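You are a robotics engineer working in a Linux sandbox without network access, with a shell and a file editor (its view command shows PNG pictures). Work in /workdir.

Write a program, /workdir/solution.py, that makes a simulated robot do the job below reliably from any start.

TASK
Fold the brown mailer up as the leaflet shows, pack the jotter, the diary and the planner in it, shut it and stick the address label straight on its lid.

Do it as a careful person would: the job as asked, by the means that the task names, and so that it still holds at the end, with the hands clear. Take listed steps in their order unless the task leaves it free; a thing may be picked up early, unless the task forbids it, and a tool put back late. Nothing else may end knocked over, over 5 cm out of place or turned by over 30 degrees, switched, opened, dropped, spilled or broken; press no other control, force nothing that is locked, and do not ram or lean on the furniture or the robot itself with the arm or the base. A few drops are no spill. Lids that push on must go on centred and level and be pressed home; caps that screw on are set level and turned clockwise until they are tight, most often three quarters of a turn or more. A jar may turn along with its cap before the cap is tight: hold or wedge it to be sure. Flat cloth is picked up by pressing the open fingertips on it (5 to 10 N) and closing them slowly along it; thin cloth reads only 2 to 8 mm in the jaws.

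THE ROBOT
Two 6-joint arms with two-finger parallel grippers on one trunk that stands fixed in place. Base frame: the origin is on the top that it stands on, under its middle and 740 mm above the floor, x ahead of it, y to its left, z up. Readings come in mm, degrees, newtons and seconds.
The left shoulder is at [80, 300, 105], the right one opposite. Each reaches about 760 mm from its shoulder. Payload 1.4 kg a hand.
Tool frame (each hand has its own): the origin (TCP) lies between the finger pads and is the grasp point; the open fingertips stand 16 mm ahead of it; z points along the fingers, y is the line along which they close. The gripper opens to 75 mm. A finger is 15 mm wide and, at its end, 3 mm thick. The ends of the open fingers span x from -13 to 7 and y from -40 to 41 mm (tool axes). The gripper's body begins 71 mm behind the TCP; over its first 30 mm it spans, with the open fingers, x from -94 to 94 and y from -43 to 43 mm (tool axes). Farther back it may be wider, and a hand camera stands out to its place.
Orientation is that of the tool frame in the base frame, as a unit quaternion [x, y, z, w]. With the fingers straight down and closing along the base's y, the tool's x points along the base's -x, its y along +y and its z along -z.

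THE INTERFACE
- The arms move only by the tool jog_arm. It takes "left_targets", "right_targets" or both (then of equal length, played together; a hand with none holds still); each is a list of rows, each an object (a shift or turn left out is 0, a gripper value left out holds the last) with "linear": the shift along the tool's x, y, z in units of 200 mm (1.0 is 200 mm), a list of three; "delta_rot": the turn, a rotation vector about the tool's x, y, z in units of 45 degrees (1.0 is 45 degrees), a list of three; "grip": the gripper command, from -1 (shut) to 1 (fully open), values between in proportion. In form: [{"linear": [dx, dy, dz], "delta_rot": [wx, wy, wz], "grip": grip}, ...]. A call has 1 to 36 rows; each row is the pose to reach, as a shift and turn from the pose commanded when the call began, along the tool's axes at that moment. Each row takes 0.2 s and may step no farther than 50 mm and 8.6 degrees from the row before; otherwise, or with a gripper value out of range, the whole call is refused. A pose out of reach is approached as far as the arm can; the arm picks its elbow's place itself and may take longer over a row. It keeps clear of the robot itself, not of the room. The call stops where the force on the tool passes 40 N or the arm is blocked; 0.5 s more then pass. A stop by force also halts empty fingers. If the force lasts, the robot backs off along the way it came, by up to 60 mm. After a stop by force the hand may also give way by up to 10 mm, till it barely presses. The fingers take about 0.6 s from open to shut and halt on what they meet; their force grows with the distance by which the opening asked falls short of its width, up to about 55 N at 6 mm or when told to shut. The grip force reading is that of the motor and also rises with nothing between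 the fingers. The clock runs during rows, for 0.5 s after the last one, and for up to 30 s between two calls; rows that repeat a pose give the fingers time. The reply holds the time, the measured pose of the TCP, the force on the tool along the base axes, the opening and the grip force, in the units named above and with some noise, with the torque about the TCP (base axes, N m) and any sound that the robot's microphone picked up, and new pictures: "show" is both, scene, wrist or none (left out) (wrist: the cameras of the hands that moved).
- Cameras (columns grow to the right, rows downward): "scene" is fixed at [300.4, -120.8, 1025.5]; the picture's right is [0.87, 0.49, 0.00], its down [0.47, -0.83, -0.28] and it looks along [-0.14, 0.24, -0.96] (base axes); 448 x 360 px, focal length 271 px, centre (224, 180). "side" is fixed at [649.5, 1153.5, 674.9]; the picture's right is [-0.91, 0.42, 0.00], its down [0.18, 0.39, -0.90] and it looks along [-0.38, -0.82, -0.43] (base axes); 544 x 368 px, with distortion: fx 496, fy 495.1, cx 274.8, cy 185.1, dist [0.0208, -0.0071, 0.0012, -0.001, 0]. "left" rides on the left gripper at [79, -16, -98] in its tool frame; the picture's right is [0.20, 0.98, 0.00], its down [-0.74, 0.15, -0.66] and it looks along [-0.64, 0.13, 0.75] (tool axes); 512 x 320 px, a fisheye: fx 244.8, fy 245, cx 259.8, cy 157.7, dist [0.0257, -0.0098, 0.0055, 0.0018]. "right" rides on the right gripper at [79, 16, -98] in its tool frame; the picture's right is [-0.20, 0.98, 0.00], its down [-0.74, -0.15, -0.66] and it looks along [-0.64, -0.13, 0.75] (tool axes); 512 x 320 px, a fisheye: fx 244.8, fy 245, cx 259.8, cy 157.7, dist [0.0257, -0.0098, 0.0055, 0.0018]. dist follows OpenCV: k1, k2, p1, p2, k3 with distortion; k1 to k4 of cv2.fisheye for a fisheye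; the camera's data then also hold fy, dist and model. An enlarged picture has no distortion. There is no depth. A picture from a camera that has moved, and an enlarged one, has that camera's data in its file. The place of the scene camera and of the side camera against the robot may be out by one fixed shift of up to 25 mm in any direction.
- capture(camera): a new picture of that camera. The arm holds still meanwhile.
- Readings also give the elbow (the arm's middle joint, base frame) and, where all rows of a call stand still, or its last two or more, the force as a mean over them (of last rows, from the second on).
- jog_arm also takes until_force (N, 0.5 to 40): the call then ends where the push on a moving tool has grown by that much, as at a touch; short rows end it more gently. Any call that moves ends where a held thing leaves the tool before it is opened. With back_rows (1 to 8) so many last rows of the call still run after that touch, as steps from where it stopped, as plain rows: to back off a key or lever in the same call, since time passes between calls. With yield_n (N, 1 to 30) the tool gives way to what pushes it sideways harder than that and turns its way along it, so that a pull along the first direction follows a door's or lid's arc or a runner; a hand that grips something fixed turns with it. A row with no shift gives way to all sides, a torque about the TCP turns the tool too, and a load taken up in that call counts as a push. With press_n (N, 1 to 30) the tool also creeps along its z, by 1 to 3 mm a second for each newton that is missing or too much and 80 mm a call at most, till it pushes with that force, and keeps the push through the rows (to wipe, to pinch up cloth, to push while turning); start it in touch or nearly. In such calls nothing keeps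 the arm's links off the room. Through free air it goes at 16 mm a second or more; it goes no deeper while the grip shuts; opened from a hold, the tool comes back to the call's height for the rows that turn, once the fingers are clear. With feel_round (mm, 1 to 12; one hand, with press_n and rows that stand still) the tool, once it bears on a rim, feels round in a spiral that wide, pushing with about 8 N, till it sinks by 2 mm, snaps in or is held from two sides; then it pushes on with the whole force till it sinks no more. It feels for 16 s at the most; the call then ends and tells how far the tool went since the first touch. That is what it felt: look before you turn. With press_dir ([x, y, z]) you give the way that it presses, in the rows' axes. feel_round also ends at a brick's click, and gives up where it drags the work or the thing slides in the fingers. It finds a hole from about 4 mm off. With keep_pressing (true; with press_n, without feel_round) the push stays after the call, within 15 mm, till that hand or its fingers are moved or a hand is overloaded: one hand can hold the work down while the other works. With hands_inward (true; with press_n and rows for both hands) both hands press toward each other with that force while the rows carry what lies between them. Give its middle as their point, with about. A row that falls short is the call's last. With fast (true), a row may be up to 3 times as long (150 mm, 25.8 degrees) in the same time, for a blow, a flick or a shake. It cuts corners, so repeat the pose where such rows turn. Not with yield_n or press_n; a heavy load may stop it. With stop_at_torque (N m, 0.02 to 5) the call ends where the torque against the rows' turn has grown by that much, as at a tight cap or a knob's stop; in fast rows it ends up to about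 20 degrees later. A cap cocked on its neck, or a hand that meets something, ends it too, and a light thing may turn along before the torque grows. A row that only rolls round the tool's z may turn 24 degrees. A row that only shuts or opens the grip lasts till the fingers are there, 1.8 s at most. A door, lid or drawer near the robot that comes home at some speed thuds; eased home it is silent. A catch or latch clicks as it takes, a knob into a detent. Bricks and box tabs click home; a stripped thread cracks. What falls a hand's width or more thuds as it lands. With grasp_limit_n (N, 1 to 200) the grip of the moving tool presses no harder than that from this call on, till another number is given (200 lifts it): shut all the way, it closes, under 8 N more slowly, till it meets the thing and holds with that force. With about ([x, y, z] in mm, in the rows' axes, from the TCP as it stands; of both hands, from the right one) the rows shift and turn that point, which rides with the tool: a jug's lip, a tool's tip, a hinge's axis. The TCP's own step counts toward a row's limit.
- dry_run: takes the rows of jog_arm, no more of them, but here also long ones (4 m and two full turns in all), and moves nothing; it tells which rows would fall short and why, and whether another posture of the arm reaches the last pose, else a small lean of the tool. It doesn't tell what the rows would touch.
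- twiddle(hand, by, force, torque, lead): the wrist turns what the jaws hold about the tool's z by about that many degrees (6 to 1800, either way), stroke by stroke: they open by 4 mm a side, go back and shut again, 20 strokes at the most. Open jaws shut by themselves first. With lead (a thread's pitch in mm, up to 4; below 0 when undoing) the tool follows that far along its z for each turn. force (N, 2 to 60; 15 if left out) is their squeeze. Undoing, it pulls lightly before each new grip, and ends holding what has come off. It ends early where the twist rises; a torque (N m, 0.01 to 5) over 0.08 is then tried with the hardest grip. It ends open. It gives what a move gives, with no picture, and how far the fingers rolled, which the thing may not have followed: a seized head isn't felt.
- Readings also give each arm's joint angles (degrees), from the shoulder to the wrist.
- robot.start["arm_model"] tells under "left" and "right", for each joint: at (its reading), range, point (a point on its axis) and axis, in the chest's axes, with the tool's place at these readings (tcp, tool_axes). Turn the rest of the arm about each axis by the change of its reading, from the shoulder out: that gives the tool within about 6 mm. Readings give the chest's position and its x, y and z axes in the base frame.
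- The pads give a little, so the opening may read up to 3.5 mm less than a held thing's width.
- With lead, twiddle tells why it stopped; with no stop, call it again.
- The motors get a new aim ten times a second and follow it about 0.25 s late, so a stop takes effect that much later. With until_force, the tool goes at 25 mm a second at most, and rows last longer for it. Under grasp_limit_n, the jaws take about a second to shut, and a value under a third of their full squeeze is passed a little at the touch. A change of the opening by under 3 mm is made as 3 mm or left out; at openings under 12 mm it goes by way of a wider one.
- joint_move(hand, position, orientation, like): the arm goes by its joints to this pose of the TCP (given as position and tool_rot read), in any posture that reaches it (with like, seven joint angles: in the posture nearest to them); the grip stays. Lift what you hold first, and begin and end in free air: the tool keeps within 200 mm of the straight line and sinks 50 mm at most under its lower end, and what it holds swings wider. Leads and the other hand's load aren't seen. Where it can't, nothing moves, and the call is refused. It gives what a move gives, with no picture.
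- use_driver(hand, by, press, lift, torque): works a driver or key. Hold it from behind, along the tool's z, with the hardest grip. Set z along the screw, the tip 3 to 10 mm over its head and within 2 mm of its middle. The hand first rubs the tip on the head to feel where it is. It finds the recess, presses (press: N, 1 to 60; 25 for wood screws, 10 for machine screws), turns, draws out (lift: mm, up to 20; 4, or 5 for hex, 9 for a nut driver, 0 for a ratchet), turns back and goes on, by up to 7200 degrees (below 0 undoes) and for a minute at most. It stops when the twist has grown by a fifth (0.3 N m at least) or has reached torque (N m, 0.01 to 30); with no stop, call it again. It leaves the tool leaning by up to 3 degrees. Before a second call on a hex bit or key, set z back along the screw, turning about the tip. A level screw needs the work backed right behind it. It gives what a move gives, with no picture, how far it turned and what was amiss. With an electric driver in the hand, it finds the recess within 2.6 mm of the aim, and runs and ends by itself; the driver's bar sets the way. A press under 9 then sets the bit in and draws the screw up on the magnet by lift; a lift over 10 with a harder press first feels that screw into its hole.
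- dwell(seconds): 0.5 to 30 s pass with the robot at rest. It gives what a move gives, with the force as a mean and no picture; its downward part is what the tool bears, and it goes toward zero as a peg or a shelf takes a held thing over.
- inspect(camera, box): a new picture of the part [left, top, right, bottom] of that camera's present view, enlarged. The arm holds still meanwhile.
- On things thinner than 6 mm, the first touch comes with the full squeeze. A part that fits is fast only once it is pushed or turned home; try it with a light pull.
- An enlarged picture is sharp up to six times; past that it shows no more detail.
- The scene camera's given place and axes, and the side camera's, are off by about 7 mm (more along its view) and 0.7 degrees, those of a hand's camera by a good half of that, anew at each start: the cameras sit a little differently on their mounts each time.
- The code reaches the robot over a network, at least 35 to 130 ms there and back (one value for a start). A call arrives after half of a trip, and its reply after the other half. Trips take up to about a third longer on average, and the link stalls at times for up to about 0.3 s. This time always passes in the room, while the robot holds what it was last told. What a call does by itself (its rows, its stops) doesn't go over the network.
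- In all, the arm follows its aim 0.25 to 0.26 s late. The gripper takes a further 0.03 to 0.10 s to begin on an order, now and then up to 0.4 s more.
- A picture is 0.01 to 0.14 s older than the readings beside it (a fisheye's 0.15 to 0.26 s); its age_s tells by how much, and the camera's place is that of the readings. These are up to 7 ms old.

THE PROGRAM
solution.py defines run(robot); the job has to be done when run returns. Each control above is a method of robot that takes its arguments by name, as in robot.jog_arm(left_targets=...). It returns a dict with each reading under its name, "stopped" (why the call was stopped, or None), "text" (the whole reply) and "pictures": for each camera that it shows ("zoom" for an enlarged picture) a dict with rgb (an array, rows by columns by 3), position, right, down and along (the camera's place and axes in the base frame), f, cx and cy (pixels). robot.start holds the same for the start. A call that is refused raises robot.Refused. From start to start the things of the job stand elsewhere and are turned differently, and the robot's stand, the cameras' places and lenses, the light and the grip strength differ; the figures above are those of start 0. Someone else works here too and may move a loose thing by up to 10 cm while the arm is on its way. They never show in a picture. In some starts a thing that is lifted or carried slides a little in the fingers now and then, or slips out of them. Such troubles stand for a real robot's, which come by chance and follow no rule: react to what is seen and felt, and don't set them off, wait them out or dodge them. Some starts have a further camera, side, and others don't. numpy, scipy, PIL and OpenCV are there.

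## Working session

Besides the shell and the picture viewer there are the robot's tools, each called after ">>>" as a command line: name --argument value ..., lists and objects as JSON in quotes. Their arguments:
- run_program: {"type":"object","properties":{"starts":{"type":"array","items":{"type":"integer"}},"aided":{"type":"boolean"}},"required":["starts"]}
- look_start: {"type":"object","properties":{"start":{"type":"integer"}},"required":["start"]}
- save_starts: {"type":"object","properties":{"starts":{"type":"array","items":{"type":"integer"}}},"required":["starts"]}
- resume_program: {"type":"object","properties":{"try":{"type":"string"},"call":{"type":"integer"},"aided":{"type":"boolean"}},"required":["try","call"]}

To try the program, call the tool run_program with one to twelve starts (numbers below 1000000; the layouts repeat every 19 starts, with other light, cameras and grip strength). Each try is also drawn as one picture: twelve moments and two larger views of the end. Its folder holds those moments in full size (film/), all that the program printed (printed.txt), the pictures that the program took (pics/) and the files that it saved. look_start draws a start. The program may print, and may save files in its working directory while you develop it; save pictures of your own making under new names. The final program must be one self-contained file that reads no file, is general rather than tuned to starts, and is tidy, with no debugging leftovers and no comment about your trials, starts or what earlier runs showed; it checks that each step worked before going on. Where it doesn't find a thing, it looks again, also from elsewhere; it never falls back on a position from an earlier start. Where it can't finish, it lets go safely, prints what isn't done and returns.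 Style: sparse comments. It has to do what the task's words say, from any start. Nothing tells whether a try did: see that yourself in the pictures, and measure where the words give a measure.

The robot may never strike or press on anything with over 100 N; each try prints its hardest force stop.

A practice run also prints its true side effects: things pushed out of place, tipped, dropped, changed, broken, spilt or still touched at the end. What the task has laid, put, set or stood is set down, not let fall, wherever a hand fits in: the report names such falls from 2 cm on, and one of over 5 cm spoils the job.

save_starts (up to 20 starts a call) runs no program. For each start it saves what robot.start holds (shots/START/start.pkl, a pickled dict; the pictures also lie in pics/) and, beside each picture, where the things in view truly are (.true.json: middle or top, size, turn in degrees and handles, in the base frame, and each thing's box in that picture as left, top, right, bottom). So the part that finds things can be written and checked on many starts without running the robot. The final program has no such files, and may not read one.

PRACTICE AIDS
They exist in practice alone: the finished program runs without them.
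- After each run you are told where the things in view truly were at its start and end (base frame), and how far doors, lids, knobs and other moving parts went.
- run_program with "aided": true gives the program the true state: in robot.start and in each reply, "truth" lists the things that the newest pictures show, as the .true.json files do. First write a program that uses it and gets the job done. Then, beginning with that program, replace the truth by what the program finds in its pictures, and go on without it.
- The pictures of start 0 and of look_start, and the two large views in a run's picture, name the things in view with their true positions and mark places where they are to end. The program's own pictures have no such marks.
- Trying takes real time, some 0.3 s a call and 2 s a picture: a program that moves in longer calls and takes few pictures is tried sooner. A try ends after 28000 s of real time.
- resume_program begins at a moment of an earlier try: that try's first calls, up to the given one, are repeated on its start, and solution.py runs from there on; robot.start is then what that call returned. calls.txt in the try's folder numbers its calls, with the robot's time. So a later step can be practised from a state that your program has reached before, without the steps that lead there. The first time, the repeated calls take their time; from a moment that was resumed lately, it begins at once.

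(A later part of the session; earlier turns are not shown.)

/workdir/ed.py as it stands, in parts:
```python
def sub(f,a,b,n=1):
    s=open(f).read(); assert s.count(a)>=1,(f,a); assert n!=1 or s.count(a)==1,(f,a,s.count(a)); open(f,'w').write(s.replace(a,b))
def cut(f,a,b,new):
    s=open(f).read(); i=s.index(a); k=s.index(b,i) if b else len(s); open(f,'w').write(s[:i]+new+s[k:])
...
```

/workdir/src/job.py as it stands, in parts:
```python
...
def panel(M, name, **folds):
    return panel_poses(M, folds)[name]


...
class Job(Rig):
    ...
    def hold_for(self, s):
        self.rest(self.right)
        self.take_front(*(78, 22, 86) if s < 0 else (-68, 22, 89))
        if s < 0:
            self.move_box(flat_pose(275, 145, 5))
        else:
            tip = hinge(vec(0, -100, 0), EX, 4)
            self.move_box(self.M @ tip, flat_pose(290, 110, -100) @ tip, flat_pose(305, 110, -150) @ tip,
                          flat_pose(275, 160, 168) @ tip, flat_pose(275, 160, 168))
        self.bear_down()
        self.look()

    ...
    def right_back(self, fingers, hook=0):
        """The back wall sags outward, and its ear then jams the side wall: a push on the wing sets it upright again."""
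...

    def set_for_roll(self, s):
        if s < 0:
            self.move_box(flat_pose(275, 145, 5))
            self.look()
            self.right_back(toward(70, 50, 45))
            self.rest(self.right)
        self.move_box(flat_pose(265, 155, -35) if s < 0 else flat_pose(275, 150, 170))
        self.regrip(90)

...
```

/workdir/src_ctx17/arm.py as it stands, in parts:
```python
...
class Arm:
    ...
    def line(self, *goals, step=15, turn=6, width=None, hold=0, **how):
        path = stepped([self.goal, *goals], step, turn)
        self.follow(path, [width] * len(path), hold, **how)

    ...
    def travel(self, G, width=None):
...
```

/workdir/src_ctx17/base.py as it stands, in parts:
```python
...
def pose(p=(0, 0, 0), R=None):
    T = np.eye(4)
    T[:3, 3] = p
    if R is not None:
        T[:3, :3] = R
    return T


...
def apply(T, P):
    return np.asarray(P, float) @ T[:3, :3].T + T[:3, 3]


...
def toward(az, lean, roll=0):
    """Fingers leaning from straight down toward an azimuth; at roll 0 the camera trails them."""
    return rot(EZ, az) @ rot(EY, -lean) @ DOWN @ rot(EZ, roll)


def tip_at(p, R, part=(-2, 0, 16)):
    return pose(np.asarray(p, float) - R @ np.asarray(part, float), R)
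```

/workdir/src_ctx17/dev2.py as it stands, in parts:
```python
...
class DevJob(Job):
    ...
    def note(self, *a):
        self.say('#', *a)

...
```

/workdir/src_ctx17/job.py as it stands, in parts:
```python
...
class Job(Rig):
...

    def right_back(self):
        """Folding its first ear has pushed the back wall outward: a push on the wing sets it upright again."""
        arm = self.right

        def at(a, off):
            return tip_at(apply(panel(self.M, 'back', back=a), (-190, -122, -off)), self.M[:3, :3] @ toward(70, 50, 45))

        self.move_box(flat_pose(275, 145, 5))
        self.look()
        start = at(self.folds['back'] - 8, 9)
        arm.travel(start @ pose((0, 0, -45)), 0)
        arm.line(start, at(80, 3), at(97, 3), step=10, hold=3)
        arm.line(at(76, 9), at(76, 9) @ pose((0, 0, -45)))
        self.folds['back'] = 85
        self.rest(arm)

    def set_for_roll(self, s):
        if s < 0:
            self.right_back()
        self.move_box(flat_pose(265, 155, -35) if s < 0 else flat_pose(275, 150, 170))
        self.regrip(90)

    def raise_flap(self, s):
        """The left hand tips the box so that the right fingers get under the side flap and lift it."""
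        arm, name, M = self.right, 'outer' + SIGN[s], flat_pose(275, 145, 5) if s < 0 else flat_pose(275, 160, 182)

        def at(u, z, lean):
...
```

```bash
cd /workdir && cat src/arm.py src/mailer.py; cat exp/sab.py; cat t_rb.py
```

```text
class Trouble(Exception):
    pass


class Arm:
    """Poses are the true ones: the motors' readings, corrected by the offsets that the hand camera has shown."""

    SPEED = vec(1, 1, 1, 0.6, 0.6, 0.4)

    def __init__(self, rig, side):
        self.rig, self.side = rig, side
        self.kin = Kinematics(rig.start['arm_model'][side], np.array(rig.start['chest position']))
        self.offsets, self.place, self.mount = np.zeros(6), np.eye(4), np.eye(4)
        self.load, self.bears = np.zeros((0, 4)), False
        self.read(rig.start)
        self.told, self.goal = self.shown, self.T

    def read(self, reply):
        s = self.side + '_'
        if s + 'position' in reply:
            self.shown = pose(reply[s + 'position'], Rot.from_quat(reply[s + 'tool_rot']).as_matrix())
            self.q = self.kin.inverse(self.shown)[0]
            self.opening = reply[s + 'opening']

    @property
    def T(self):
        return self.forward(self.q)

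    @property
    def lag(self):
        return gap(self.T, self.goal)[0]

    def forward(self, q):
        return self.place @ self.kin.forward(q + self.offsets)

    def solve(self, G):
        """The motors' angles for a pose, and their margin to the limits (below 0: out of reach)."""
        q, stretch = self.kin.inverse(inv(self.place) @ np.asarray(G))
        q = q - self.offsets
        return q, np.minimum(stretch, np.minimum(q - self.kin.lo, self.kin.hi - q).min(-1))

    def balls(self, q=None, opening=None):
        q = self.q if q is None else q
        hand = np.vstack([hand_balls(self.side, self.opening if opening is None else opening), self.load])
        return np.concatenate([moved(self.forward(q), hand), link_balls(self.kin, q + self.offsets)], -2)

    def shape(self):
        return np.vstack([self.balls(), forearm_balls(self.kin, self.q + self.offsets)])

    def clearance(self, q, solids, opening=None, slim=0, alone=False):
        """The least distance from all else; the upper arm, whose place is well known, may count as slimmer."""
        balls, others = self.balls(q, opening), self.rig.columns[self.other.side]
        balls[..., -16:-10, 3] -= slim
        others = others if alone else np.vstack([self.other.balls(), others])
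        hand = moved(self.kin.forward(q), hand_balls(self.side, self.opening if opening is None else opening))
        joints, t = self.kin.skeleton(q)[..., :2, None, :], np.linspace(0, 0.6, 6)[:, None]
        upper = joints[..., 0, :, :] * (1 - t) + joints[..., 1, :, :] * t
        own = solid_gaps(self.rig.feet, np.concatenate([hand, balls[..., :-16, :]], -2)).min(-1)
        hand[..., -1, 3] += 11  # the robot keeps its camera farther from the upper arm
        own = np.minimum(own, ball_gap(hand, np.concatenate([upper, np.where(t, 43, 50) + 0 * upper[..., :1]], -1)))
        return np.minimum(np.minimum(solid_gaps(solids, balls).min(-1), own), ball_gap(balls, others) - 15)

    def follow(self, path, widths=None, hold=0, **how):
        """Plays a path of true poses."""
        q, margin = self.solve(path)
        if margin.min() < -12:
            raise Trouble(f'out of reach for the {self.side} arm')
        for _ in range(4):
            q[:, 3:] = np.clip(q, self.kin.lo + 3, self.kin.hi - 3)[:, 3:]
            near = self.forward(q)
            near[:, :3, 3] = np.array(path)[:, :3, 3]
            q = self.solve(near)[0]
        todo = list(zip(self.kin.forward(np.clip(q, self.kin.lo + 2.5, self.kin.hi - 2.5)), widths or [None] * len(q)))
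        todo += todo[-1:] * hold
        self.goal, misses = path[-1], 0
        while todo:
            todo = [(P, width) for (A, _), (B, width) in zip([(self.told, None)] + todo, todo) for P in stepped([A, B], 48, 8.3)]
            part, back = todo[:36], inv(self.told)
            rows = [{'linear': ((back @ P)[:3, 3] / 200).tolist(), 'delta_rot': (rotvec((back @ P)[:3, :3]) / 45).tolist(),
                     **jaws(width)} for P, width in part]
            reply = self.rig.call('jog_arm', **{self.side + '_targets': rows}, **how)
            why = reply['stopped'] or next((text for key, text in reply.items() if 'out of reach' in key), None)
            if not why:
                self.told, todo = part[-1][0], todo[36:]
                continue
            if 'broke the call off' in why and misses < 5:
                self.told, todo, misses = self.shown, todo[nearest([P for P, _ in part], self.shown):], misses + 1
                continue
            row = int((re.findall(r'row (\d+)', why) or [1])[0])
            self.told, todo, misses = self.shown, todo[row:], misses + 1
            if 'held thing left' in why and not self.bears:
                continue
            if reply['stopped'] or misses > 5 or np.max(gap(self.shown, part[row - 1][0])) > (15 if todo else 7):
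                self.goal = self.T
                raise Trouble(f'the {self.side} arm: {why}')

    def line(self, *goals, step=15, turn=6, width=None, hold=0, **how):
        path = stepped([self.goal, *goals], step, turn)
        self.follow(path, [width] * len(path), hold, **how)

    def back_along(self, path, most=99):
        self.follow(path[nearest(path, self.T)::-1][:most])

    def grip(self, width, hold=0, **how):
        for _ in range(3):
            if not self.rig.call('jog_arm', **{self.side + '_targets': [jaws(width)] * (1 + hold)}, **how)['stopped']:
                break
            self.told, self.goal = self.shown, self.T
        return self.opening

    def settle(self, within=1.5, times=3):
        for _ in range(times):
            d, a = gap(self.T, self.goal)
            if d < within and a < within:
                break
            self.told = self.shown
            self.follow([self.goal], hold=1)

    def route(self, q0, q1, solids, opening, berth):
        """A way through joint space that keeps its distance, by two trees grown toward each other."""
        ends = np.array([q0, q1])
        room = self.clearance(ends, solids, opening, 0.8 * berth) - 1

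        def length(a, b):
            return np.linalg.norm((a - b) * self.SPEED, axis=-1)

        def free(a, b):
            q = np.linspace(a, b, 2 + int(length(a, b) / 1.5))
            need = np.minimum(berth, (room + 0.8 * np.maximum(length(q[:, None], ends) - 2, 0)).min(-1))
            bad = self.clearance(q, solids, opening, 0.8 * berth) < need
            return q[:bad.argmax()] if bad.any() else q, not bad.any()

        way = [q0, q1] if free(q0, q1)[1] else None
        trees, random = ([[q0]], [[q1]]), self.rig.random
        for i in range(250):
            if way:
                break
            target = q0 + random.random() * (q1 - q0) + random.normal(size=6) * (8 + i / 10) / self.SPEED
            target = np.clip(target, self.kin.lo + 5, self.kin.hi - 5)
            branches = []
            for tree in trees[::1 if i % 2 else -1]:
                branch = tree[length(np.array([b[-1] for b in tree]), target).argmin()]
                part, reached = free(branch[-1], target)
                if len(part) < 3 and not reached:
                    break
                target = part[-1]
                tree.append(branch + [target])
                branches.append(tree[-1])
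            if len(branches) == 2 and reached:
                way = trees[0][-1] + trees[1][-1][-2::-1]
        if not way:
            return self.route(q0, q1, solids, opening, berth - 11) if berth > 11 else None
        for _ in range(3 if len(way) > 2 else 0):
            fine = np.vstack([np.linspace(a, b, 3, endpoint=False) for a, b in zip(way, way[1:])] + [way[-1]])[::-1]
            way, i = [fine[0]], 0
            while i < len(fine) - 1:
                i = next((j for j in range(len(fine) - 1, i + 1, -1) if free(fine[i], fine[j])[1]), i + 1)
                way.append(fine[i])
        return way if np.allclose(way[0], q0) else way[::-1]

    def travel(self, G, width=None):
        q1, margin = self.solve(G)
        if margin < 0:
            raise Trouble(f'out of reach for the {self.side} arm')
        if width is not None and abs(width - self.opening) > 4:
            if width > self.opening and self.clearance(self.q, self.rig.feet, width, alone=True) < 0:
                self.travel(G)  # too near the robot itself to open here
            self.grip(width)
        for berth in (25, 25, 38):
            self.told = self.shown
            way = self.route(self.q, q1, self.rig.solids(), self.opening, berth)
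            if not way:
                continue
            path = [self.T]
            for a, b in zip(way, way[1:]):
                n = 2 + int(np.abs((b - a) * self.SPEED).max() / 2.5)
                path += list(self.forward(a + (b - a) * np.sin(np.linspace(0, math.pi / 2, n)[1:, None]) ** 2))
            try:
                self.follow(path[1:])
                return self.settle(2.5, 2)
            except Trouble:
                self.back_along(path, 12)
        raise Trouble(f'no free way for the {self.side} arm')

    def eased(self, G, margin=7):
        """The pose, leaned outward about the TCP as far as the wrist needs."""
        for _ in range(3):
            over = self.solve(G)[0][3] - self.kin.hi[3] + margin
            if over > 0:
                across = unit(np.cross(G[:3, 3] - self.kin.foot, EZ))
                G = pose(G[:3, 3], rot(across, 0.8 * over) @ G[:3, :3])
        return G

    def withdraw(self, distance=50, width=None):
        self.line(self.eased(self.goal @ pose((0, 0, -distance))), width=width)


def jaws(width):
    return {} if width is None else {'grip': float(np.clip(width / 37.5 - 1, -1, 1))}


def nearest(path, T):
    return int(np.argmin([sum(gap(P, T)) for P in path]))


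def stepped(poses, step, turn):
    path = []
    for A, B in zip(poses, poses[1:]):
        d, a = gap(A, B)
        n = max(1, math.ceil(d / step), math.ceil(a / turn))
        path += [blend(A, B, (i + 1) / n) for i in range(n)]
    return path


class Rig:
    def __init__(self, robot):
        self.robot, self.start, self.random, self.heard = robot, robot.start, np.random.default_rng(0), ''
        self.left, self.right = self.arms = Arm(self, 'left'), Arm(self, 'right')
        self.left.other, self.right.other = self.right, self.left
        self.columns = {a.side: np.array([(*a.kin.foot[:2], z, 60) for z in (20, 60, 100)]) for a in self.arms}
        self.feet = [block(pose(a.kin.foot), (-37, 37), (-105, 105), 0, 64) for a in self.arms]

    def call(self, name, **arguments):
        try:
            reply = getattr(self.robot, name)(**arguments)
        except self.robot.Refused as refusal:
            reply = {**self.robot.dwell(seconds=0.5), 'stopped': str(refusal)}
        self.heard += reply.get('heard') or ''
        for arm in self.arms:
            arm.read(reply)
            if f'({arm.side} hand)' in (reply.get('stopped') or ''):
                arm.told = arm.shown
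        return reply
CARD = 3.0
BROWN = vec(0.16, 0.22)


def mirrored(half):
    return half + [(x, -y) for x, y in half[::-1]]


def mailer_panels():
    """Each panel: its parent, its crease (a point, and the axis that folds it in) and its outline on the flat blank."""
    notch = [(124 - 11 * math.cos(a), 11 * math.sin(a)) for a in np.radians([15, 45, 70, 90])]
    round_end = [(-275 - 22 * math.sin(a), 60.3 + 22 * math.cos(a)) for a in np.radians([90, 68, 45, 22, 0])]
    wing = [(-126.5, 87.5), (-128, 96), (-132, 105), (-139, 114.5), (-149, 124), (-162, 134.5), (-176, 143),
            (-212, 143), (-232, 87.5)]
    ear = [(62, 95), (122, 95), (119.5, 125), (105.5, 149.5), (65.5, 149.5), (62, 146)]
    inner = [(56.2, 169.8), (53.3, 233), (42, 233), (41, 235.7), (22, 235.7), (21, 233)]
    inner += [(-x, y) for x, y in inner[::-1]]
    panels = {
        'base': (None, None, None, mirrored([(-59, 98), (59, 98)])),
        'front': ('base', (59, 0), -EY, mirrored(notch + [(124, 95), (59, 95)])),
        'back': ('base', (-59, 0), EY, mirrored([(-124, 95), (-59, 95)])),
        'lid': ('back', (-124, 0), EY, mirrored([(-239, 87.5), (-124, 87.5)])),
        'tuck': ('lid', (-239, 0), EY, mirrored(round_end + [(-239, 82.3)])),
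    }
    for s, tag in ((1, '+'), (-1, '-')):
        for name, parent, y, outline in (
                ('front ear', 'front', 95, ear),
                ('back ear', 'back', 95, [(-x, y) for x, y in ear]),
                ('wing', 'lid', 87.5, wing),
                ('outer', 'base', 98, [(-60.5, 98), (60.5, 98), (60.5, 163.3), (-60.5, 163.3)]),
                ('top', 'outer' + tag, 163.3, [(-56.5, 163.3), (56.5, 163.3), (56.5, 169.8), (-56.5, 169.8)]),
                ('inner', 'top' + tag, 169.8, inner)):
            panels[name + tag] = (parent, (0, s * y), s * EX, [(u, s * v) for u, v in outline])
    return panels


PANELS = mailer_panels()


def panel_poses(M, folds):
    """Where each panel's flat coordinates lie, for the mailer's pose M and the creases' angles."""
    out = {}
    for name, (parent, point, axis, _) in PANELS.items():
        out[name] = M if parent is None else out[parent] @ hinge(vec(*point, CARD / 2), axis, folds.get(name, 0.0))
    return out


def inside(outline, P):
    """Which of the points lie within the outline."""
    hit = np.zeros(P.shape[:-1], bool)
    for (x0, y0), (x1, y1) in zip(outline, outline[1:] + outline[:1]):
        if y0 != y1:
            hit ^= ((y0 > P[..., 1]) != (y1 > P[..., 1])) & (P[..., 0] < x0 + (P[..., 1] - y0) * (x1 - x0) / (y1 - y0))
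    return hit


def rim(name, spacing):
    """Points along a panel's outline, with outward normals."""
    outline = np.array(PANELS[name][3], float)
    after = np.roll(outline, -1, 0)
    turn = np.sign(np.sum(outline[:, 0] * after[:, 1] - outline[:, 1] * after[:, 0]))
    points, normals = [], []
    for a, b in zip(outline, after):
        length = np.linalg.norm(b - a)
        n = max(1, round(length / spacing))
        for t in (np.arange(n) + 0.5) / n:
            points.append([*(a + t * (b - a)), 0])
            normals.append(turn * vec(b[1] - a[1], a[0] - b[0], 0) / length)
    return np.array(points), np.array(normals)


def corners(name):
    """The outline with enough points on its sides to bend in a fisheye picture."""
    outline = np.array(PANELS[name][3], float)
    sides = [np.linspace(a, b, math.ceil(np.linalg.norm(b - a) / 30), endpoint=False) for a, b in zip(outline, np.roll(outline, -1, 0))]
    return np.array([(*p, CARD / 2) for p in np.vstack(sides)])


RIMS = {name: rim(name, 5) for name in PANELS}
CORNERS = {name: corners(name) for name in PANELS}


def crease_frame(M, folds, name):
    """On the crease: x leads from the parent out into the unfolded panel, y is the way it folds, z runs along."""
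    parent, point, axis, _ = PANELS[name]
    return panel_poses(M, folds)[parent] @ pose((*point, CARD / 2), np.column_stack([np.cross(EZ, axis), EZ, axis]))
def _key(self):
    t = next(t for t in self.start['truth'] if t['name'] == 'brown mailer')
    return int(t['centre'][0] + t['centre'][1] + self.start['right_position'][2] * 10), tuple(t['centre'][:2]) == (212, 170)

_rb, _sb, _call = Job.right_back, Job.sight_book, DevJob.call

def right_back(self, fingers, hook=0):
    k, spare = _key(self)
    self.pushes = getattr(self, 'pushes', 0) + 1
    if k % 3 == 0 and not spare and self.pushes <= 2:
        self.note('SABOTAGE push', self.pushes)
        if not hook:
            arm = self.right
            at = lambda a, off: tip_at(apply(panel(self.M, 'back', back=a), (-190, -122, -off)), self.M[:3, :3] @ fingers)
            start = at(self.folds['back'] - 8, 9)
            arm.travel(start @ pose((0, 0, -45)), 0)
            arm.line(start, at(80, 3), at(83, 3), step=10, hold=3)
            arm.line(at(72, 9), at(72, 9) @ pose((0, 0, -45)))
            self.folds['back'] = 82
        return
    _rb(self, fingers, hook)

def sight_book(self, name, berth):
    arm, G = _sb(self, name, berth)
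    k, spare = _key(self)
    if self.filled and k % 3 and name == ('jotter', 'jotter', 'diary', 'planner')[k // 3 % 4] and not getattr(self, 'shifted', 0) and arm is self.right:
        self.shifted = 1
        d = 32 * G[:3, 0] * (1 if k % 3 == 1 else -1) * (1, 1, 0)
        self.note('SABOTAGE book', name, k % 3)
        self.books[name], G = shift(self.books[name], d), shift(G, d)
    return arm, G

def call(self, name, **kw):
    r = _call(self, name, **kw)
    if name == 'jog_arm' and getattr(self, 'stage', '') == 'roll_side[-1]' and len(kw.get('right_targets', ())) > 4:
        t = self.robot.capture(camera='scene').get('truth', [])
        self.note('B', r['clock'], ' '.join(''.join(w[0] for w in x['name'].split()[2:]) + f"={x['now']:.1f}" for x in t if any(n in x['name'] for n in ('back wall', 'left wall top', 'left lid wing', 'mailer lid'))))
    return r

DevJob.right_back, DevJob.sight_book, DevJob.call = right_back, sight_book, call
from devlib import *
js=[job_at(r,10) for r in ('089_start170','088_start158','089_start175')]
out=[]
for az,lean,roll in product(range(90,141,10),(10,20,30,40,50),(-135,-90,-45,0,30,60,90,120)):
    worst=[]
    for j in js:
        arm=j.right; M=j.M
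        def at(a,off): return tip_at(apply(panel(M,'back',back=a),(-200,-125,-off)),M[:3,:3]@toward(az,lean,roll))
        path=[at(60,14)@pose((0,0,-45)),at(60,14),at(80,8),at(97,8)]
        q,m=arm.solve(path)
        c0=arm.clearance(q,j.solids(True,False),0).min()
        c1=c2=99
        for P,a,l in zip(path[1:],(68,80,93),(-12,0,8)):
            b=arm.balls(arm.solve(P)[0],0); keep=[i for i in range(len(b)) if i not in(0,1,2,7,8,9)]
            S=[prism(T,PANELS[n][3],0,CARD) for n,T in panel_poses(M,{**j.folds,'back':a,'lid':l}).items()]
            c1=min(c1,solid_gaps(S,b[keep]).min()); c2=min(c2,solid_gaps(S,b[[1,2,8,9]]).min())
        worst.append((m.min(),c0,c1,c2))
    m,c0,c1,c2=np.min(worst,0)
    out.append((round(min(m*2,c0,c1+8,c2+20,25),1),az,lean,roll,round(m),round(c0),round(c1),round(c2)))
out.sort(reverse=True)
for o in out[:16]: print(*o)
```

```bash
cd /workdir && ls -d tries/096* 2>/dev/null | head -3; ls; cat lg.sh; for s in 195 303 304 300 301; do echo == $s; grep -h "^# B" $(ls -d */096_start$s)/printed.txt | head -12; done
```

```text
__pycache__
big.py
bk2.py
bookset.py
cap.py
d1.py
d2.py
d2lib.py
d3.py
d4.py
d5.py
design.py
devlib.py
dz.py
e1.py
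e2.py
ed.py
ends.py
exp
final.py
final_082.py
final_090.py
final_092.py
fp.py
last.sh
lb.py
lg.sh
lookset.py
mk.py
mk0.sh
mk1.sh
mkx.sh
mont.py
old
pics
pics.py
rehearse.py
rs.py
rs2.py
rs3.py
runs
shots
solution.py
src
src_ctx10
src_ctx12
src_ctx13
src_ctx14
src_ctx15
src_ctx16
src_ctx17
srch.py
st.sh
start0
t_adj.py
t_bk.py
t_bk2.py
t_cal.py
t_cal2.py
t_cal3.py
t_cal4.py
t_cal5.py
t_cal6.py
t_col.py
t_fit.py
t_gaps.py
t_grip.py
t_guard.py
t_guard2.py
t_guard3.py
t_guard4.py
t_guard5.py
t_ik.py
t_kin.py
t_lean.py
t_look.py
t_rb.py
t_re.py
t_rect.py
t_route.py
t_vp.py
t_x.py
t_y.py
tabs.py
tr.sh
v
#!/bin/bash
# lg.sh run [from-stage] [to-stage]; A=x shows all calls
cd /workdir; for d in $(ls -d runs/${1} 2>/dev/null || ls -d runs/${1}*); do echo $d; sed -n "/stage ${2:-[0-9]*} /,/stage ${3:-999} /p" $d/log.txt | grep -v "^\[[0-9]*\] [${A:-lr}] " | grep -v "^ *\^\|^  File\|^    " | sed -E "s/look [0-9]+ was.* is /look /; s/[fb]e\+=-[0-9]+ //g; s/(fe|be|o)[+-]=(89|90) ?//g; s/(t|i)[+-]=(8[0-3]|9[6-9]) //g; s/hand out of re//; s/the arm would meet/MEET/; s/([0-9]\.[0-9][0-9])[0-9]+/\1/g; s/ t-?0,-?0//g; s/#+ //" | grep -v "${X:-ZZZ}" | cut -c1-${W:-170} | head -${N:-70}; done
== 195
== 303
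== 304
== 300
== 301
```

```bash
cd /workdir && for s in 195 303 304 300 301 302; do echo == $s; sed -n "/stage 10 /,/stage 11 /p" runs/096_start$s/log.txt | grep " B \|stage" | head -9 | cut -c1-120; done
```

```text
== 195
[200] #### stage 10 roll_side[-1] 08:20:52
[203] # B 582.2 llw=1.7 bw=83.1 lwt=1.3
[205] # B 586.1 llw=-2.9 lwt=1.3 bw=92.3
[207] # B 588.3 llw=0.5 bw=82.3 lwt=1.3
[209] # B 597.6 lwt=1.3
[211] # B 599.6 lwt=1.3
[214] # B 603.9 lwt=8.7 llw=0.5
[216] # B 606.8 lwt=12.0 llw=0.5
[218] # B 614.8 lwt=70.8 bw=82.9
== 303
[191] #### stage 10 roll_side[-1] 08:21:03
[194] # B 563.9 llw=1.4 bw=82.5 lwt=1.3
[196] # B 567.6 llw=6.5 lwt=1.3 l=-4.3
[198] # B 569.7 llw=-1.5 bw=82.8 lwt=1.3
[200] # B 579.0 lwt=1.2
[203] # B 583.5 lwt=8.4 llw=-1.5
[205] # B 586.1 lwt=12.0 llw=-1.5
[207] # B 594.3 lwt=77.8 bw=84.1
[211] # B 599.3 lwt=80.9 bw=87.5
== 304
[216] #### stage 10 roll_side[-1] 08:22:04
[219] # B 609.0 llw=1.4 bw=84.3 lwt=1.2
[222] # B 613.5 llw=5.2 lwt=1.2 l=-1.9
[224] # B 615.5 llw=-1.3 bw=79.5 lwt=1.2
[226] # B 623.1 lwt=1.2
[228] # B 626.1 lwt=10.6 llw=-1.3
[230] # B 628.6 lwt=13.7 llw=-1.3
[232] # B 636.0 lwt=64.6 bw=81.2
[236] # B 641.0 lwt=64.6 bw=82.4
== 300
[205] #### stage 10 roll_side[-1] 08:20:56
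[208] # B 588.6 llw=1.4 bw=84.7 lwt=1.2
[211] # B 593.1 llw=3.7 lwt=1.2 l=-1.5
[213] # B 595.1 llw=1.4 bw=87.8
[215] # B 603.6 lwt=1.2 llw=1.4
[217] # B 606.6 lwt=10.0 llw=1.4
[219] # B 609.1 lwt=13.5 llw=1.4
[221] # B 616.3 lwt=71.1 llw=1.4
[225] # B 621.0 lwt=70.4 llw=1.3
== 301
[231] #### stage 10 roll_side[-1] 08:22:23
[234] # B 655.6 llw=1.4 bw=85.4 lwt=1.3
[236] # B 659.2 llw=4.9 lwt=1.3 l=-0.2
[238] # B 661.3 llw=1.4 bw=87.6 lwt=1.3
[240] # B 669.1 lwt=1.2 llw=1.4
[242] # B 672.1 lwt=8.4 llw=1.4
[244] # B 674.7 lwt=11.3 llw=1.4
[246] # B 682.0 lwt=72.5 llw=1.4
[250] # B 686.8 lwt=81.9 bw=87.7
== 302
[205] #### stage 10 roll_side[-1] 08:21:19
[208] # B 615.5 lwt=1.3
[210] # B 617.2 lwt=1.3
[213] # B 621.4 lwt=9.1 llw=-8.7
[215] # B 624.0 lwt=12.6 llw=-8.7
[217] # B 632.5 lwt=79.2 bw=84.3
[221] # B 638.1 lwt=81.4 bw=87.7
[224] # B 641.1 lwt=80.9 llw=-8.8
[228] # B 650.7 l=-11.0 bw=87.8 lwt=80.9
```

```bash
cd /workdir && sed -n "/stage 4 /,/stage 10 /p" runs/096_start195/log.txt | cut -c1-190 | head -90; cat src/solids.py | sed -n 1,63p
```

```text
[134] #### stage 4 raise_back 08:17:14
[135] l 336.2 [412, 212, 108] e [1, 2, -1] 1 F [0, -1, -2] o 2.0 
[136] # look 137 was (352,150,71) 0 t-20,-6 is (354,149,70) 0 t-19,-7 f=83 fe+=-15 fe-=-15 o+=4 | m4 err (0,-0,2) 0 t0,-0 
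[137] r 337.7 [500, -271, 191] e [0, -1, 1] 0 F [0, 0, 0] o 55.1 
[138] r 351.4 [239, 14, 217] e [-1, 23, 103] 14 F [0, -2, 1] o 55.1 
[139] r 353.2 [241, -6, 114] e [1, 2, 0] 0 F [-1, 1, 1] o 55.1 
[140] r 354.7 [253, 20, 104] e [1, 0, -2] 1 F [-1, -1, 1] o 55.1 
[141] r 355.7 [252, 21, 104] e [0, 1, -1] 0 F [1, 0, -1] o 2.0 
[142] l 357.0 [411, 212, 109] e [-1, -1, 0] 0 F [-1, 0, 0] o 52.0 
[143] l 358.4 [413, 242, 156] e [1, 1, 0] 0 F [-4, 0, -3] o 52.0 
[144] l 366.1 [223, 720, 228] e [3, 0, -2] 1 F [-2, -6, -5] o 52.0 
[145] l 367.2 [219, 720, 229] e [-1, 0, -1] 0 F [2, 4, 3] o 52.0 
[146] r 370.2 [280, -2, 90] e [2, -1, -2] 1 F [0, 1, 0] o 2.0 
[147] r 378.1 [248, -2, 73] e [-2, 0, 11] 30 F [-1, -1, 1] o 2.0 
[148] r 380.3 [261, 7, 80] e [10, 9, 17] 10 F [1, 0, 9] o 2.4 
[150] r 414.9 [201, 1, 57] e [1, 0, -1] 1 F [1, 0, 0] o 2.0 
[151] r 416.1 [201, 2, 57] e [1, 1, -1] 1 F [0, -1, 0] o 40.1 
[152] r 417.6 [194, -42, 78] e [1, 2, 1] 1 F [0, 2, 0] o 40.1 
[153] r 425.5 [501, -269, 187] e [1, 1, -3] 1 F [5, 1, 2] o 40.1 
[154] r 426.5 [500, -269, 189] e [0, 1, -1] 0 F [4, -1, 2] o 40.1 
[155] # look 156 was (272,125,0) -6 t0,0 is (278,125,1) -9 t-0,-1 f=88 fe-=-11 | m5 err (-1,-0,-0) 0 t0,0 
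[155] #### stage 5 hold_for[-1] 08:18:40
[156] l 428.8 [219, 720, 230] e [-1, 0, 0] 0 F [1, -1, 0] o 59.8 
[157] l 436.2 [355, 215, 98] e [1, 2, 1] 0 F [-4, 0, -2] o 59.8 
[158] # in place 6.6243424 6.5091467 0.3
[159] l 438.5 [348, 195, 46] e [1, 2, 0] 0 F [4, 0, 0] o 59.8 
[160] l 439.8 [348, 196, 46] e [1, 2, 0] 0 F [1, -1, -1] o 2.0 
[161] l 441.6 [331, 229, 46] e [1, 1, 0] 0 F [0, 0, 1] o 2.0 
[162] l 442.5 [331, 230, 45] e [0, 2, 1] 0 F [1, -1, 6] o 2.0 
[163] # look 164 was (275,145,0) 5 t0,0 is (274,144,0) 5 t-0,0 f=86 fe+=-11 fe-=-11 b=83 l=-13 be+=-14 | m6 err (-1,0,-0) -0 t0,-0 
[163] #### stage 6 fold_ear[-1, 'back'] 08:18:50
[164] r 444.2 [501, -270, 190] e [1, 0, 0] 0 F [-2, -1, -2] o 0.0 
[165] r 451.5 [191, -48, 70] e [0, 0, -1] 0 F [2, 0, 1] o 0.0 
[166] r 453.4 [193, -6, 46] e [-1, -1, -1] 0 F [-1, -2, 2] o 0.0 
[167] r 458.1 [229, 74, 53] e [1, 0, 0] 0 F [-1, -2, 1] o 0.0 
[169] r 482.4 [250, 2, 51] e [-1, 0, -1] 1 F [3, 2, -1] o 0.0 
[170] r 484.1 [263, -57, 88] e [0, -1, -2] 1 F [1, 1, -1] o 0.0 
[171] # look 172 was (274,144,0) 5 t0,0 is (274,144,0) 5 t-0,-0 f=85 fe+=-11 fe-=-11 b=68 l=-13 be-=97 w-=-10 | m4 err (-0,0,-0) 0 t0,0 
[171] # ear 23.221146
[171] #### stage 7 fold_ear[-1, 'front'] 08:19:27
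[172] r 487.6 [382, -22, 82] e [0, 0, 2] 1 F [-5, -2, -1] o 0.0 
[173] r 489.4 [375, 14, 48] e [0, 1, 3] 1 F [3, 1, 1] o 0.0 
[174] r 494.1 [320, 79, 48] e [-4, -1, 0] 1 F [-3, -4, 1] o 0.0 
[176] r 517.0 [320, 11, 52] e [0, 1, 2] 1 F [-2, -1, -1] o 0.0 
[177] r 518.7 [319, -40, 99] e [-1, 2, 1] 1 F [3, 2, 1] o 0.0 
[178] # look 179 was (274,144,0) 5 t0,0 is (274,144,0) 5 t-0,0 f=86 fe+=-11 fe-=97 b=68 be-=97 | m4 err (-0,0,-0) 0 t0,-0 
[178] # ear 2.3628287
[178] #### stage 8 raise_flap[-1] 08:19:56
[179] l 521.4 [332, 243, 76] e [2, 1, 0] 2 F [1, -2, 0] o 2.0 
[180] r 526.4 [299, -137, 68] e [1, -1, -1] 0 F [0, -1, 2] o 0.0 
[181] r 529.0 [292, -67, 44] e [1, -2, 1] 0 F [0, 0, 1] o 0.0 
[182] l 531.1 [333, 229, 47] e [1, -1, 1] 1 F [0, 1, 1] o 2.0 
[183] r 537.3 [281, 41, 116] e [-1, -3, 1] 0 F [-1, -2, 0] o 0.0 
[184] r 539.4 [296, -93, 88] e [2, -2, -1] 0 F [2, 0, -1] o 0.0 
[185] r 543.9 [501, -269, 189] e [1, 1, -1] 1 F [-5, 1, -2] o 0.0 
[186] # look 187 was (275,145,0) 5 t0,0 is (277,145,1) 5 t-0,-0 f=86 fe+=-11 fe-=97 b=76 l=-14 be+=-12 | m4 err (-0,1,-1) 0 t0,0 l=11
[186] # flap 4.112573 11.083012
[186] #### stage 9 set_for_roll[-1] 08:20:21
[187] l 545.9 [332, 230, 46] e [1, 1, 0] 0 F [0, 0, 1] o 2.0 
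[188] # look 189 was (275,145,0) 5 t0,0 is (277,145,0) 5 t-0,-0 f=86 fe+=-11 fe-=97 b=76 l=-14 be+=-12 | m4 err (-0,0,-0) 0 t0,0 l=11
[189] r 553.2 [142, -34, 146] e [0, 0, -2] 1 F [0, 1, 2] o 0.0 
[190] r 557.5 [233, 5, 137] e [-2, -2, -5] 1 F [-2, -2, 0] o 0.0 
[191] r 559.6 [173, -32, 162] e [-1, -1, -2] 1 F [0, 1, -1] o 0.0 
[192] r 565.2 [501, -267, 190] e [1, 3, 0] 0 F [-3, 1, -1] o 0.0 
[193] r 566.2 [500, -270, 190] e [0, 0, 0] 0 F [3, 0, 1] o 0.0 
[194] l 569.5 [362, 185, 46] e [0, 2, 0] 1 F [-4, 0, 1] o 2.0 
[195] l 570.6 [362, 184, 46] e [0, 1, -1] 1 F [2, 0, 1] o 30.3 
[196] # look 197 was (265,155,0) -35 t0,0 is (266,155,0) -35 t-0,-0 f=86 fe+=-11 fe-=97 b=85 l=-12 be+=-12 | m9 err (-0,0,-0) 0 t0,0 
[197] l 572.1 [360, 189, 45] e [1, 2, -1] 0 F [3, -1, 0] o 30.3 
[198] l 573.2 [359, 186, 47] e [0, 0, 0] 0 F [-1, 0, -1] o 30.3 
[199] l 574.3 [359, 185, 47] e [0, -1, 1] 0 F [0, 1, 0] o 2.0 
[200] l 575.1 [359, 186, 47] e [0, -1, 1] 0 F [2, 0, 7] o 2.0 
[200] #### stage 10 roll_side[-1] 08:20:52
def hand_balls(side, opening):
    """The hand as balls (x, y, z, radius) in tool axes."""
    finger = np.array([(-2, 2, 10, 7), (-6, 3, -3, 10), (-8, 5, -20, 13), (-28, 6, -24, 12), (-10, 10, -42, 16),
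                       (-38, 10, -44, 16), (-66, 11, -52, 14)], float) + (0, opening / 2, 0, 0)
    half, s = max(31, opening / 2 + 17), -1 if side == 'left' else 1
    body = [(x, y, -72, 18) for x in (-78, -44, -10) for y in np.linspace(-half, half, 4)]
    rest = [(-44, 0, -100, 33), (-44, 0, -135, 34), (-44, 0, -166, 36),
            (15, 5 * s, -116, 10), (50, 11 * s, -112, 10), (86, 17 * s, -105, 19)]
    return np.vstack([finger, finger * (1, -1, 1, 1), body, rest])


def moved(T, balls):
    centres = balls[:, :3] @ np.swapaxes(T[..., :3, :3], -1, -2) + T[..., None, :3, 3]
    return np.concatenate([centres, np.broadcast_to(balls[:, 3:], centres.shape[:-1] + (1,))], -1)


def link_balls(kin, q):
    """The arm as sixteen balls; the last is the motor that stands out from the wrist."""
    p, t = kin.skeleton(q), np.linspace(0, 1, 8)[:, None]
    across = np.cross(EZ, p[..., :1, :] - kin.foot) / kin.shoulder.real
    centres = [p[..., i, None, :] + u * (p[..., i + 1, None, :] - p[..., i, None, :]) for i, u in ((0, t[2:]), (1, t[1:]), (2, t[3::4]))]
    centres = np.concatenate(centres + [p[..., 3:, :] + 0.65 * np.cross(p[..., 3:, :] - p[..., 2:3, :], across)], -2)
    return np.concatenate([centres, np.full(centres.shape[:-1] + (1,), 40.0)], -1)


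def forearm_balls(kin, q):
    """The forearm sets out from beside the elbow, where it hides more than the line between its joints would."""
    shoulder, elbow, end, _ = kin.skeleton(q)
    corner = elbow + 0.23 * np.cross(end - elbow, unit(np.cross(EZ, shoulder - kin.foot)))
    return np.array([(*(corner + t * (end - corner)), 38) for t in (0.05, 0.2, 0.35, 0.5)])


def ball_gap(a, b):
    a, b = a[..., :, None, :], b[..., None, :, :]
    d = np.linalg.norm(a[..., :3] - b[..., :3], axis=-1) - a[..., 3] - b[..., 3]
    return d.min((-1, -2))


def prism(T, outline, low, high):
    """The planes of a convex outline, raised from low to high in the frame T: twelve sides, then two faces."""
    hull = cv2.convexHull(np.array(outline, np.float32))[:, 0].astype(float)
    hull, sides = np.resize(hull, (12, 2)), np.resize(np.roll(hull, -1, 0) - hull, (12, 2))
    flat = sides[:, ::-1] * (1, -1) / np.linalg.norm(sides, axis=1)[:, None]
    normals = np.vstack([np.c_[flat, np.zeros(12)], EZ, -EZ]) @ T[:3, :3].T
    return np.c_[normals, np.r_[(flat * hull).sum(1), high, -low] + normals @ T[:3, 3]]


def block(T, x, y, low, high):
    return prism(T, [(x[0], y[0]), (x[1], y[0]), (x[1], y[1]), (x[0], y[1])], low, high)


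def post(p, r, high):
    return prism(pose((*p[:2], 0)), [(r * math.cos(a), r * math.sin(a)) for a in np.arange(8) * math.pi / 4], 0, high)


def solid_gaps(solids, balls):
    """The clearance between the balls and each solid."""
    planes = np.asarray(solids, np.float32).transpose(1, 0, 2)
    points = balls[..., :3].astype(np.float32)
    d = [points @ p[:, :3].T - p[:, 3] for p in planes]
    side, face = np.maximum.reduce(d[:12]), np.maximum(d[12], d[13])
    depth = np.hypot(np.maximum(side, 0), np.maximum(face, 0)) + np.minimum(np.maximum(side, face), 0)
    return (depth - balls[..., 3:]).min(-2)
```

```bash
cd /workdir && cat mk.py && cat > exp/b9.py <<'EOF'
_call = DevJob.call

def call(self, name, **kw):
    r = _call(self, name, **kw)
    if name == 'jog_arm' and getattr(self, 'stage', '') in ('roll_side[-1]', 'set_for_roll[-1]'):
        t = self.robot.capture(camera='scene').get('truth', []) + self.robot.capture(camera='left').get('truth', [])
        t = {x['name']: x for x in t}.values()
        self.note('B', r['clock'], ' '.join(''.join(w[0] for w in x['name'].split()[2:]) + f"={x['now']:.1f}" for x in t if any(n in x['name'] for n in ('back wall', 'left wall top', 'left lid wing', 'mailer lid'))))
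    return r

DevJob.call = call
EOF
python3 - <<'EOF'
from ed import *
cut(J, "    def right_back(self, fingers, hook=0):", "    def set_for_roll(self, s):", '''    def right_back(self):
        """The back wall sags outward, and its ear then jams the side wall: a push on the wing sets it upright again."""
        arm = self.right

        def at(a, off):
            return tip_at(apply(panel(self.M, 'back', back=a), (-190, -122, -off)), self.M[:3, :3] @ toward(70, 50, 45))

        start = at(self.folds['back'] - 8, 9)
        arm.travel(start @ pose((0, 0, -45)), 0)
        arm.line(start, at(80, 3), at(97, 3), step=10, hold=3)
        arm.line(at(76, 9), at(76, 9) @ pose((0, 0, -45)))
        self.folds['back'] = 85

    def hook_back(self):
        """Where the box lies for the roll, the fingers reach round the wing from the front to draw the back wall up."""
        arm = self.right

        def at(back, lid, behind):
            return tip_at(apply(panel(self.M, 'lid', back=back, lid=lid), (-201, -122, -behind)), self.M[:3, :3] @ toward(140, 45))

        start, eased = at(self.folds['back'], self.folds['lid'], 40), at(87, -3, 36)
        arm.travel(start @ pose((0, 0, -45)), 0)
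        arm.line(start, at(95, 0, 25), step=8, hold=3)
        arm.line(eased, eased @ pose((0, 0, -50)), step=6)

''')
sub(J, "            self.right_back(toward(70, 50, 45))", "            self.right_back()")
sub(J, '''        if s < 0:
            self.right_back(toward(140, 45), 22)
        if begun:
''', '''        if begun and s < 0:
            self.hook_back()
        if begun:
''')
EOF
sed -n 580,612p src/job.py; python3 mk.py 096_start195 9 11 exp/b9.py
```

```text
"""mk.py [end] | mk.py run begin [end] : dev build"""
import sys,pickle,base64,glob,py_compile
a=[x for x in sys.argv[1:] if not x.endswith('.py')]; extra=''.join('\n\n'+open(x).read() for x in sys.argv[1:] if x.endswith('.py'))
head='RESUME=FIRST=None; OFFSET=BEGIN=0; END=%d\n'%(int(a[0]) if len(a)==1 else 99)
if len(a)>=2:
    d=(glob.glob(f'runs/{a[0]}') or sorted(glob.glob(f'runs/{a[0]}*')))[-1]; saved,first,_=pickle.load(open(d+'/ck.pkl','rb')); n,state=saved[int(a[1])]
    head=f'RESUME={base64.b64encode(state)!r}\nFIRST={base64.b64encode(pickle.dumps(first))!r}\nOFFSET={n}; BEGIN={a[1]}; END={a[2] if len(a)>2 else 99}\n'
    print('try',d[5:],'call',n)
open('solution.py','w').write(head+'\n\n'.join(open(f'src/{f}.py').read() for f in 'base kin solids mailer camera fit match arm eyes job dev dev2'.split())+extra)
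py_compile.compile('solution.py',doraise=True)
            raise Trouble('an ear does not fold in')

    def right_back(self):
        """The back wall sags outward, and its ear then jams the side wall: a push on the wing sets it upright again."""
        arm = self.right

        def at(a, off):
            return tip_at(apply(panel(self.M, 'back', back=a), (-190, -122, -off)), self.M[:3, :3] @ toward(70, 50, 45))

        start = at(self.folds['back'] - 8, 9)
        arm.travel(start @ pose((0, 0, -45)), 0)
        arm.line(start, at(80, 3), at(97, 3), step=10, hold=3)
        arm.line(at(76, 9), at(76, 9) @ pose((0, 0, -45)))
        self.folds['back'] = 85

    def hook_back(self):
        """Where the box lies for the roll, the fingers reach round the wing from the front to draw the back wall up."""
        arm = self.right

        def at(back, lid, behind):
            return tip_at(apply(panel(self.M, 'lid', back=back, lid=lid), (-201, -122, -behind)), self.M[:3, :3] @ toward(140, 45))

        start, eased = at(self.folds['back'], self.folds['lid'], 40), at(87, -3, 36)
        arm.travel(start @ pose((0, 0, -45)), 0)
        arm.line(start, at(95, 0, 25), step=8, hold=3)
        arm.line(eased, eased @ pose((0, 0, -50)), step=6)

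    def set_for_roll(self, s):
        if s < 0:
            self.move_box(flat_pose(275, 145, 5))
            self.look()
            self.right_back()
            self.rest(self.right)
try 096_start195 call 186
```

>>> resume_program --try "096_start195" --call 186 --aided true

```text
start 195: the program ran to its end; ended at 628 s after 82 calls; force stops 0; side effects: none; picture: runs/097_start195/film.png
truly, at the start (base frame, mm): brown mailer middle [212.0, 170.0, 2.0], turned 85.0 degrees; jotter middle [317.0, -94.0, 8.0], turned 109.0 degrees; brown mailer inside top [208.0, 170.0, 3.0], turned 85.0 degrees; diary middle [195.0, -138.0, 8.0], turned 87.0 degrees; planner middle [74.0, -103.0, 8.0], turned 85.0 degrees; address label middle [176.0, 510.0, 75.0], turned 111.0 degrees; brown mailer right front ear middle [313.0, 283.0, 2.0], turned to -0.0 degrees (shut 90.0, open 0.0); spare roller middle [258.0, -300.0, 17.0], turned 90.0 degrees; brown mailer front wall middle [303.0, 162.0, 2.0], turned to 0.0 degrees (shut 90.0, open 0.0); brown mailer right outer wall middle [224.0, 300.0, 2.0], turned to -0.0 degrees (shut 90.0, open 0.0); brown mailer right wall top middle [227.0, 336.0, 2.0], turned to 0.0 degrees (shut 90.0, open 0.0); brown mailer right inner wall middle [230.0, 371.0, 2.0], turned to 0.0 degrees (shut 90.0, open 0.0); nylon spacer middle [198.0, -450.0, 122.0], turned 90.0 degrees; rubber roller middle [198.0, -450.0, 145.0], turned 90.0 degrees; worn roller middle [198.0, -450.0, 99.0], turned 90.0 degrees; steel collar middle [198.0, -450.0, 167.0], turned 90.0 degrees
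truly, at the end (base frame, mm): brown mailer middle [260.0, 157.0, 2.0], turned 55.0 degrees; jotter middle [349.0, -222.0, 8.0], turned 179.0 degrees; brown mailer inside top [257.0, 159.0, 3.0], turned 55.0 degrees; diary middle [348.0, -321.0, 8.0], turned 0.0 degrees; planner middle [348.0, -415.0, 8.0], turned -1.0 degrees; address label middle [176.0, 510.0, 75.0], turned 111.0 degrees; brown mailer right front ear middle [382.0, 219.0, 33.0], turned to -11.3 degrees (shut 90.0, open 0.0); brown mailer front wall middle [308.0, 123.0, 34.0], turned to 90.1 degrees (shut 90.0, open 0.0); brown mailer right outer wall middle [335.0, 264.0, 2.0], turned to 0.3 degrees (shut 90.0, open 0.0); brown mailer right wall top middle [355.0, 293.0, 2.0], turned to 1.1 degrees (shut 90.0, open 0.0); brown mailer right lid wing middle [265.0, 289.0, 124.0], turned to 0.4 degrees (shut 90.0, open 0.0); brown mailer right back ear middle [275.0, 293.0, 32.0], turned to -12.2 degrees (shut 90.0, open 0.0); brown mailer right inner wall middle [376.0, 322.0, 3.0], turned to 1.1 degrees (shut 90.0, open 0.0); brown mailer lid middle [201.0, 198.0, 123.0], turned to -8.1 degrees (shut 90.0, open 0.0); brown mailer back wall middle [210.0, 191.0, 34.0], turned to 87.9 degrees (shut 90.0, open 0.0); brown mailer left wall top middle [205.0, 79.0, 67.0], turned to 80.9 degrees (shut 90.0, open 0.0)
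truly, parts that move: brown mailer right front ear turns from 90 (shut) to 0 (open) degrees: -0 at the start, -30 to -0 on the way, -11.3 at the end; brown mailer front wall turns from 90 (shut) to 0 (open) degrees: 0 at the start, 0 to 148.8 on the way, 90.1 at the end; brown mailer right outer wall turns from 90 (shut) to 0 (open) degrees: -0 at the start, -0 to 4.4 on the way, 0.3 at the end; brown mailer right wall top turns from 90 (shut) to 0 (open) degrees: 0 at the start, 0 to 1.9 on the way, 1.1 at the end; brown mailer right inner wall turns from 90 (shut) to 0 (open) degrees: 0 at the start, 0 to 1.6 on the way, 1.1 at the end; brown mailer back wall turns from 90 (shut) to 0 (open) degrees: -0 at the start, -1.1 to 148 on the way, 87.9 at the end; brown mailer left outer wall turns from 90 (shut) to 0 (open) degrees: -0 at the start, -0.1 to 90.6 on the way, 89.6 at the end; brown mailer left front ear turns from 90 (shut) to 0 (open) degrees: -0 at the start, -30 to 163.1 on the way, 89.5 at the end
```

```bash
cd /workdir; cat runs/097_start195/log.txt | sed -E 's/ F \[.*//' | grep "#" | cut -c1-150 | head -70
```

```text
[186] #### stage 9 set_for_roll[-1] 08:49:16
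[189] # B 545.5 bw=75.8 l=-14.2
[190] # look 191 was (275,145,0) 5 t0,0 is (277,145,0) 5 t-0,-0 f=86 fe+=-11 fe-=97 b=76 l=-14 be+=-12 | m4 err (-0,0,-0) 0 t0,0 l=11
[193] # B 553.0 llw=-9.6 bw=75.8
[196] # B 554.4 llw=-9.6 bw=75.8
[199] # B 559.2 llw=12.4 lwt=1.3
[202] # B 561.5 llw=1.8 bw=86.7
[205] # B 567.4 bw=85.9 l=-7.4
[208] # B 571.0 bw=85.1 l=-7.6
[211] # B 572.4 bw=85.1 l=-7.6
[212] # look 213 was (265,155,0) -35 t0,0 is (266,155,0) -35 t-0,-0 f=86 fe+=-11 fe-=97 b=85 l=-8 be+=-12 | m9 err (-0,0,-0) 0 t0,0 
[215] # B 574.3 bw=85.1 l=-7.6
[218] # B 575.7 bw=85.1 l=-7.6
[221] # B 577.2 bw=84.2 l=-7.9
[224] # B 578.3 bw=84.1 l=-7.9
[224] #### stage 10 roll_side[-1] 08:49:57
[225] # look 226 was (266,156,0) -35 t0,0 is (266,155,0) -35 t0,-0 f=90 fe+=-11 fe-=97 b=84 l=-8 be+=-12 | m8 err (-0,0,-0) 0 t-0,0 
[228] # B 588.7 lwt=1.3
[231] # B 591.1 lwt=1.3
[234] # B 594.5 lwt=10.1 llw=1.7
[237] # B 597.4 lwt=12.0 llw=1.7
[240] # B 605.6 lwt=80.5 llw=1.7
[243] # B 607.0 lwt=80.5 llw=1.7
[246] # B 608.8 lwt=80.5 llw=1.7
[249] # B 611.7 lwt=81.2 bw=87.9
[252] # B 613.1 lwt=80.9 bw=87.9
[255] # B 615.2 lwt=80.9 llw=1.7
[258] # B 616.8 lwt=80.9 llw=1.7
[261] # B 618.6 lwt=80.9 llw=1.7 l=-8.1
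[264] # B 625.8 l=-8.1 bw=87.9 lwt=80.9
[267] # B 627.2 l=-8.1 bw=87.9 lwt=80.9
[268] # look 269 was (266,155,0) -34 t0,0 is (266,156,0) -35 t-0,0 f=90 fe+=-11 b=88 l=-8 be+=-12 o-=89 t-=81 | m10 err (0,-0,-0) -0 t0,-0 
```

```bash
cd /workdir && python3 mk.py 096_start195 10 11 exp/b9.py
```

```text
try 096_start195 call 200
```

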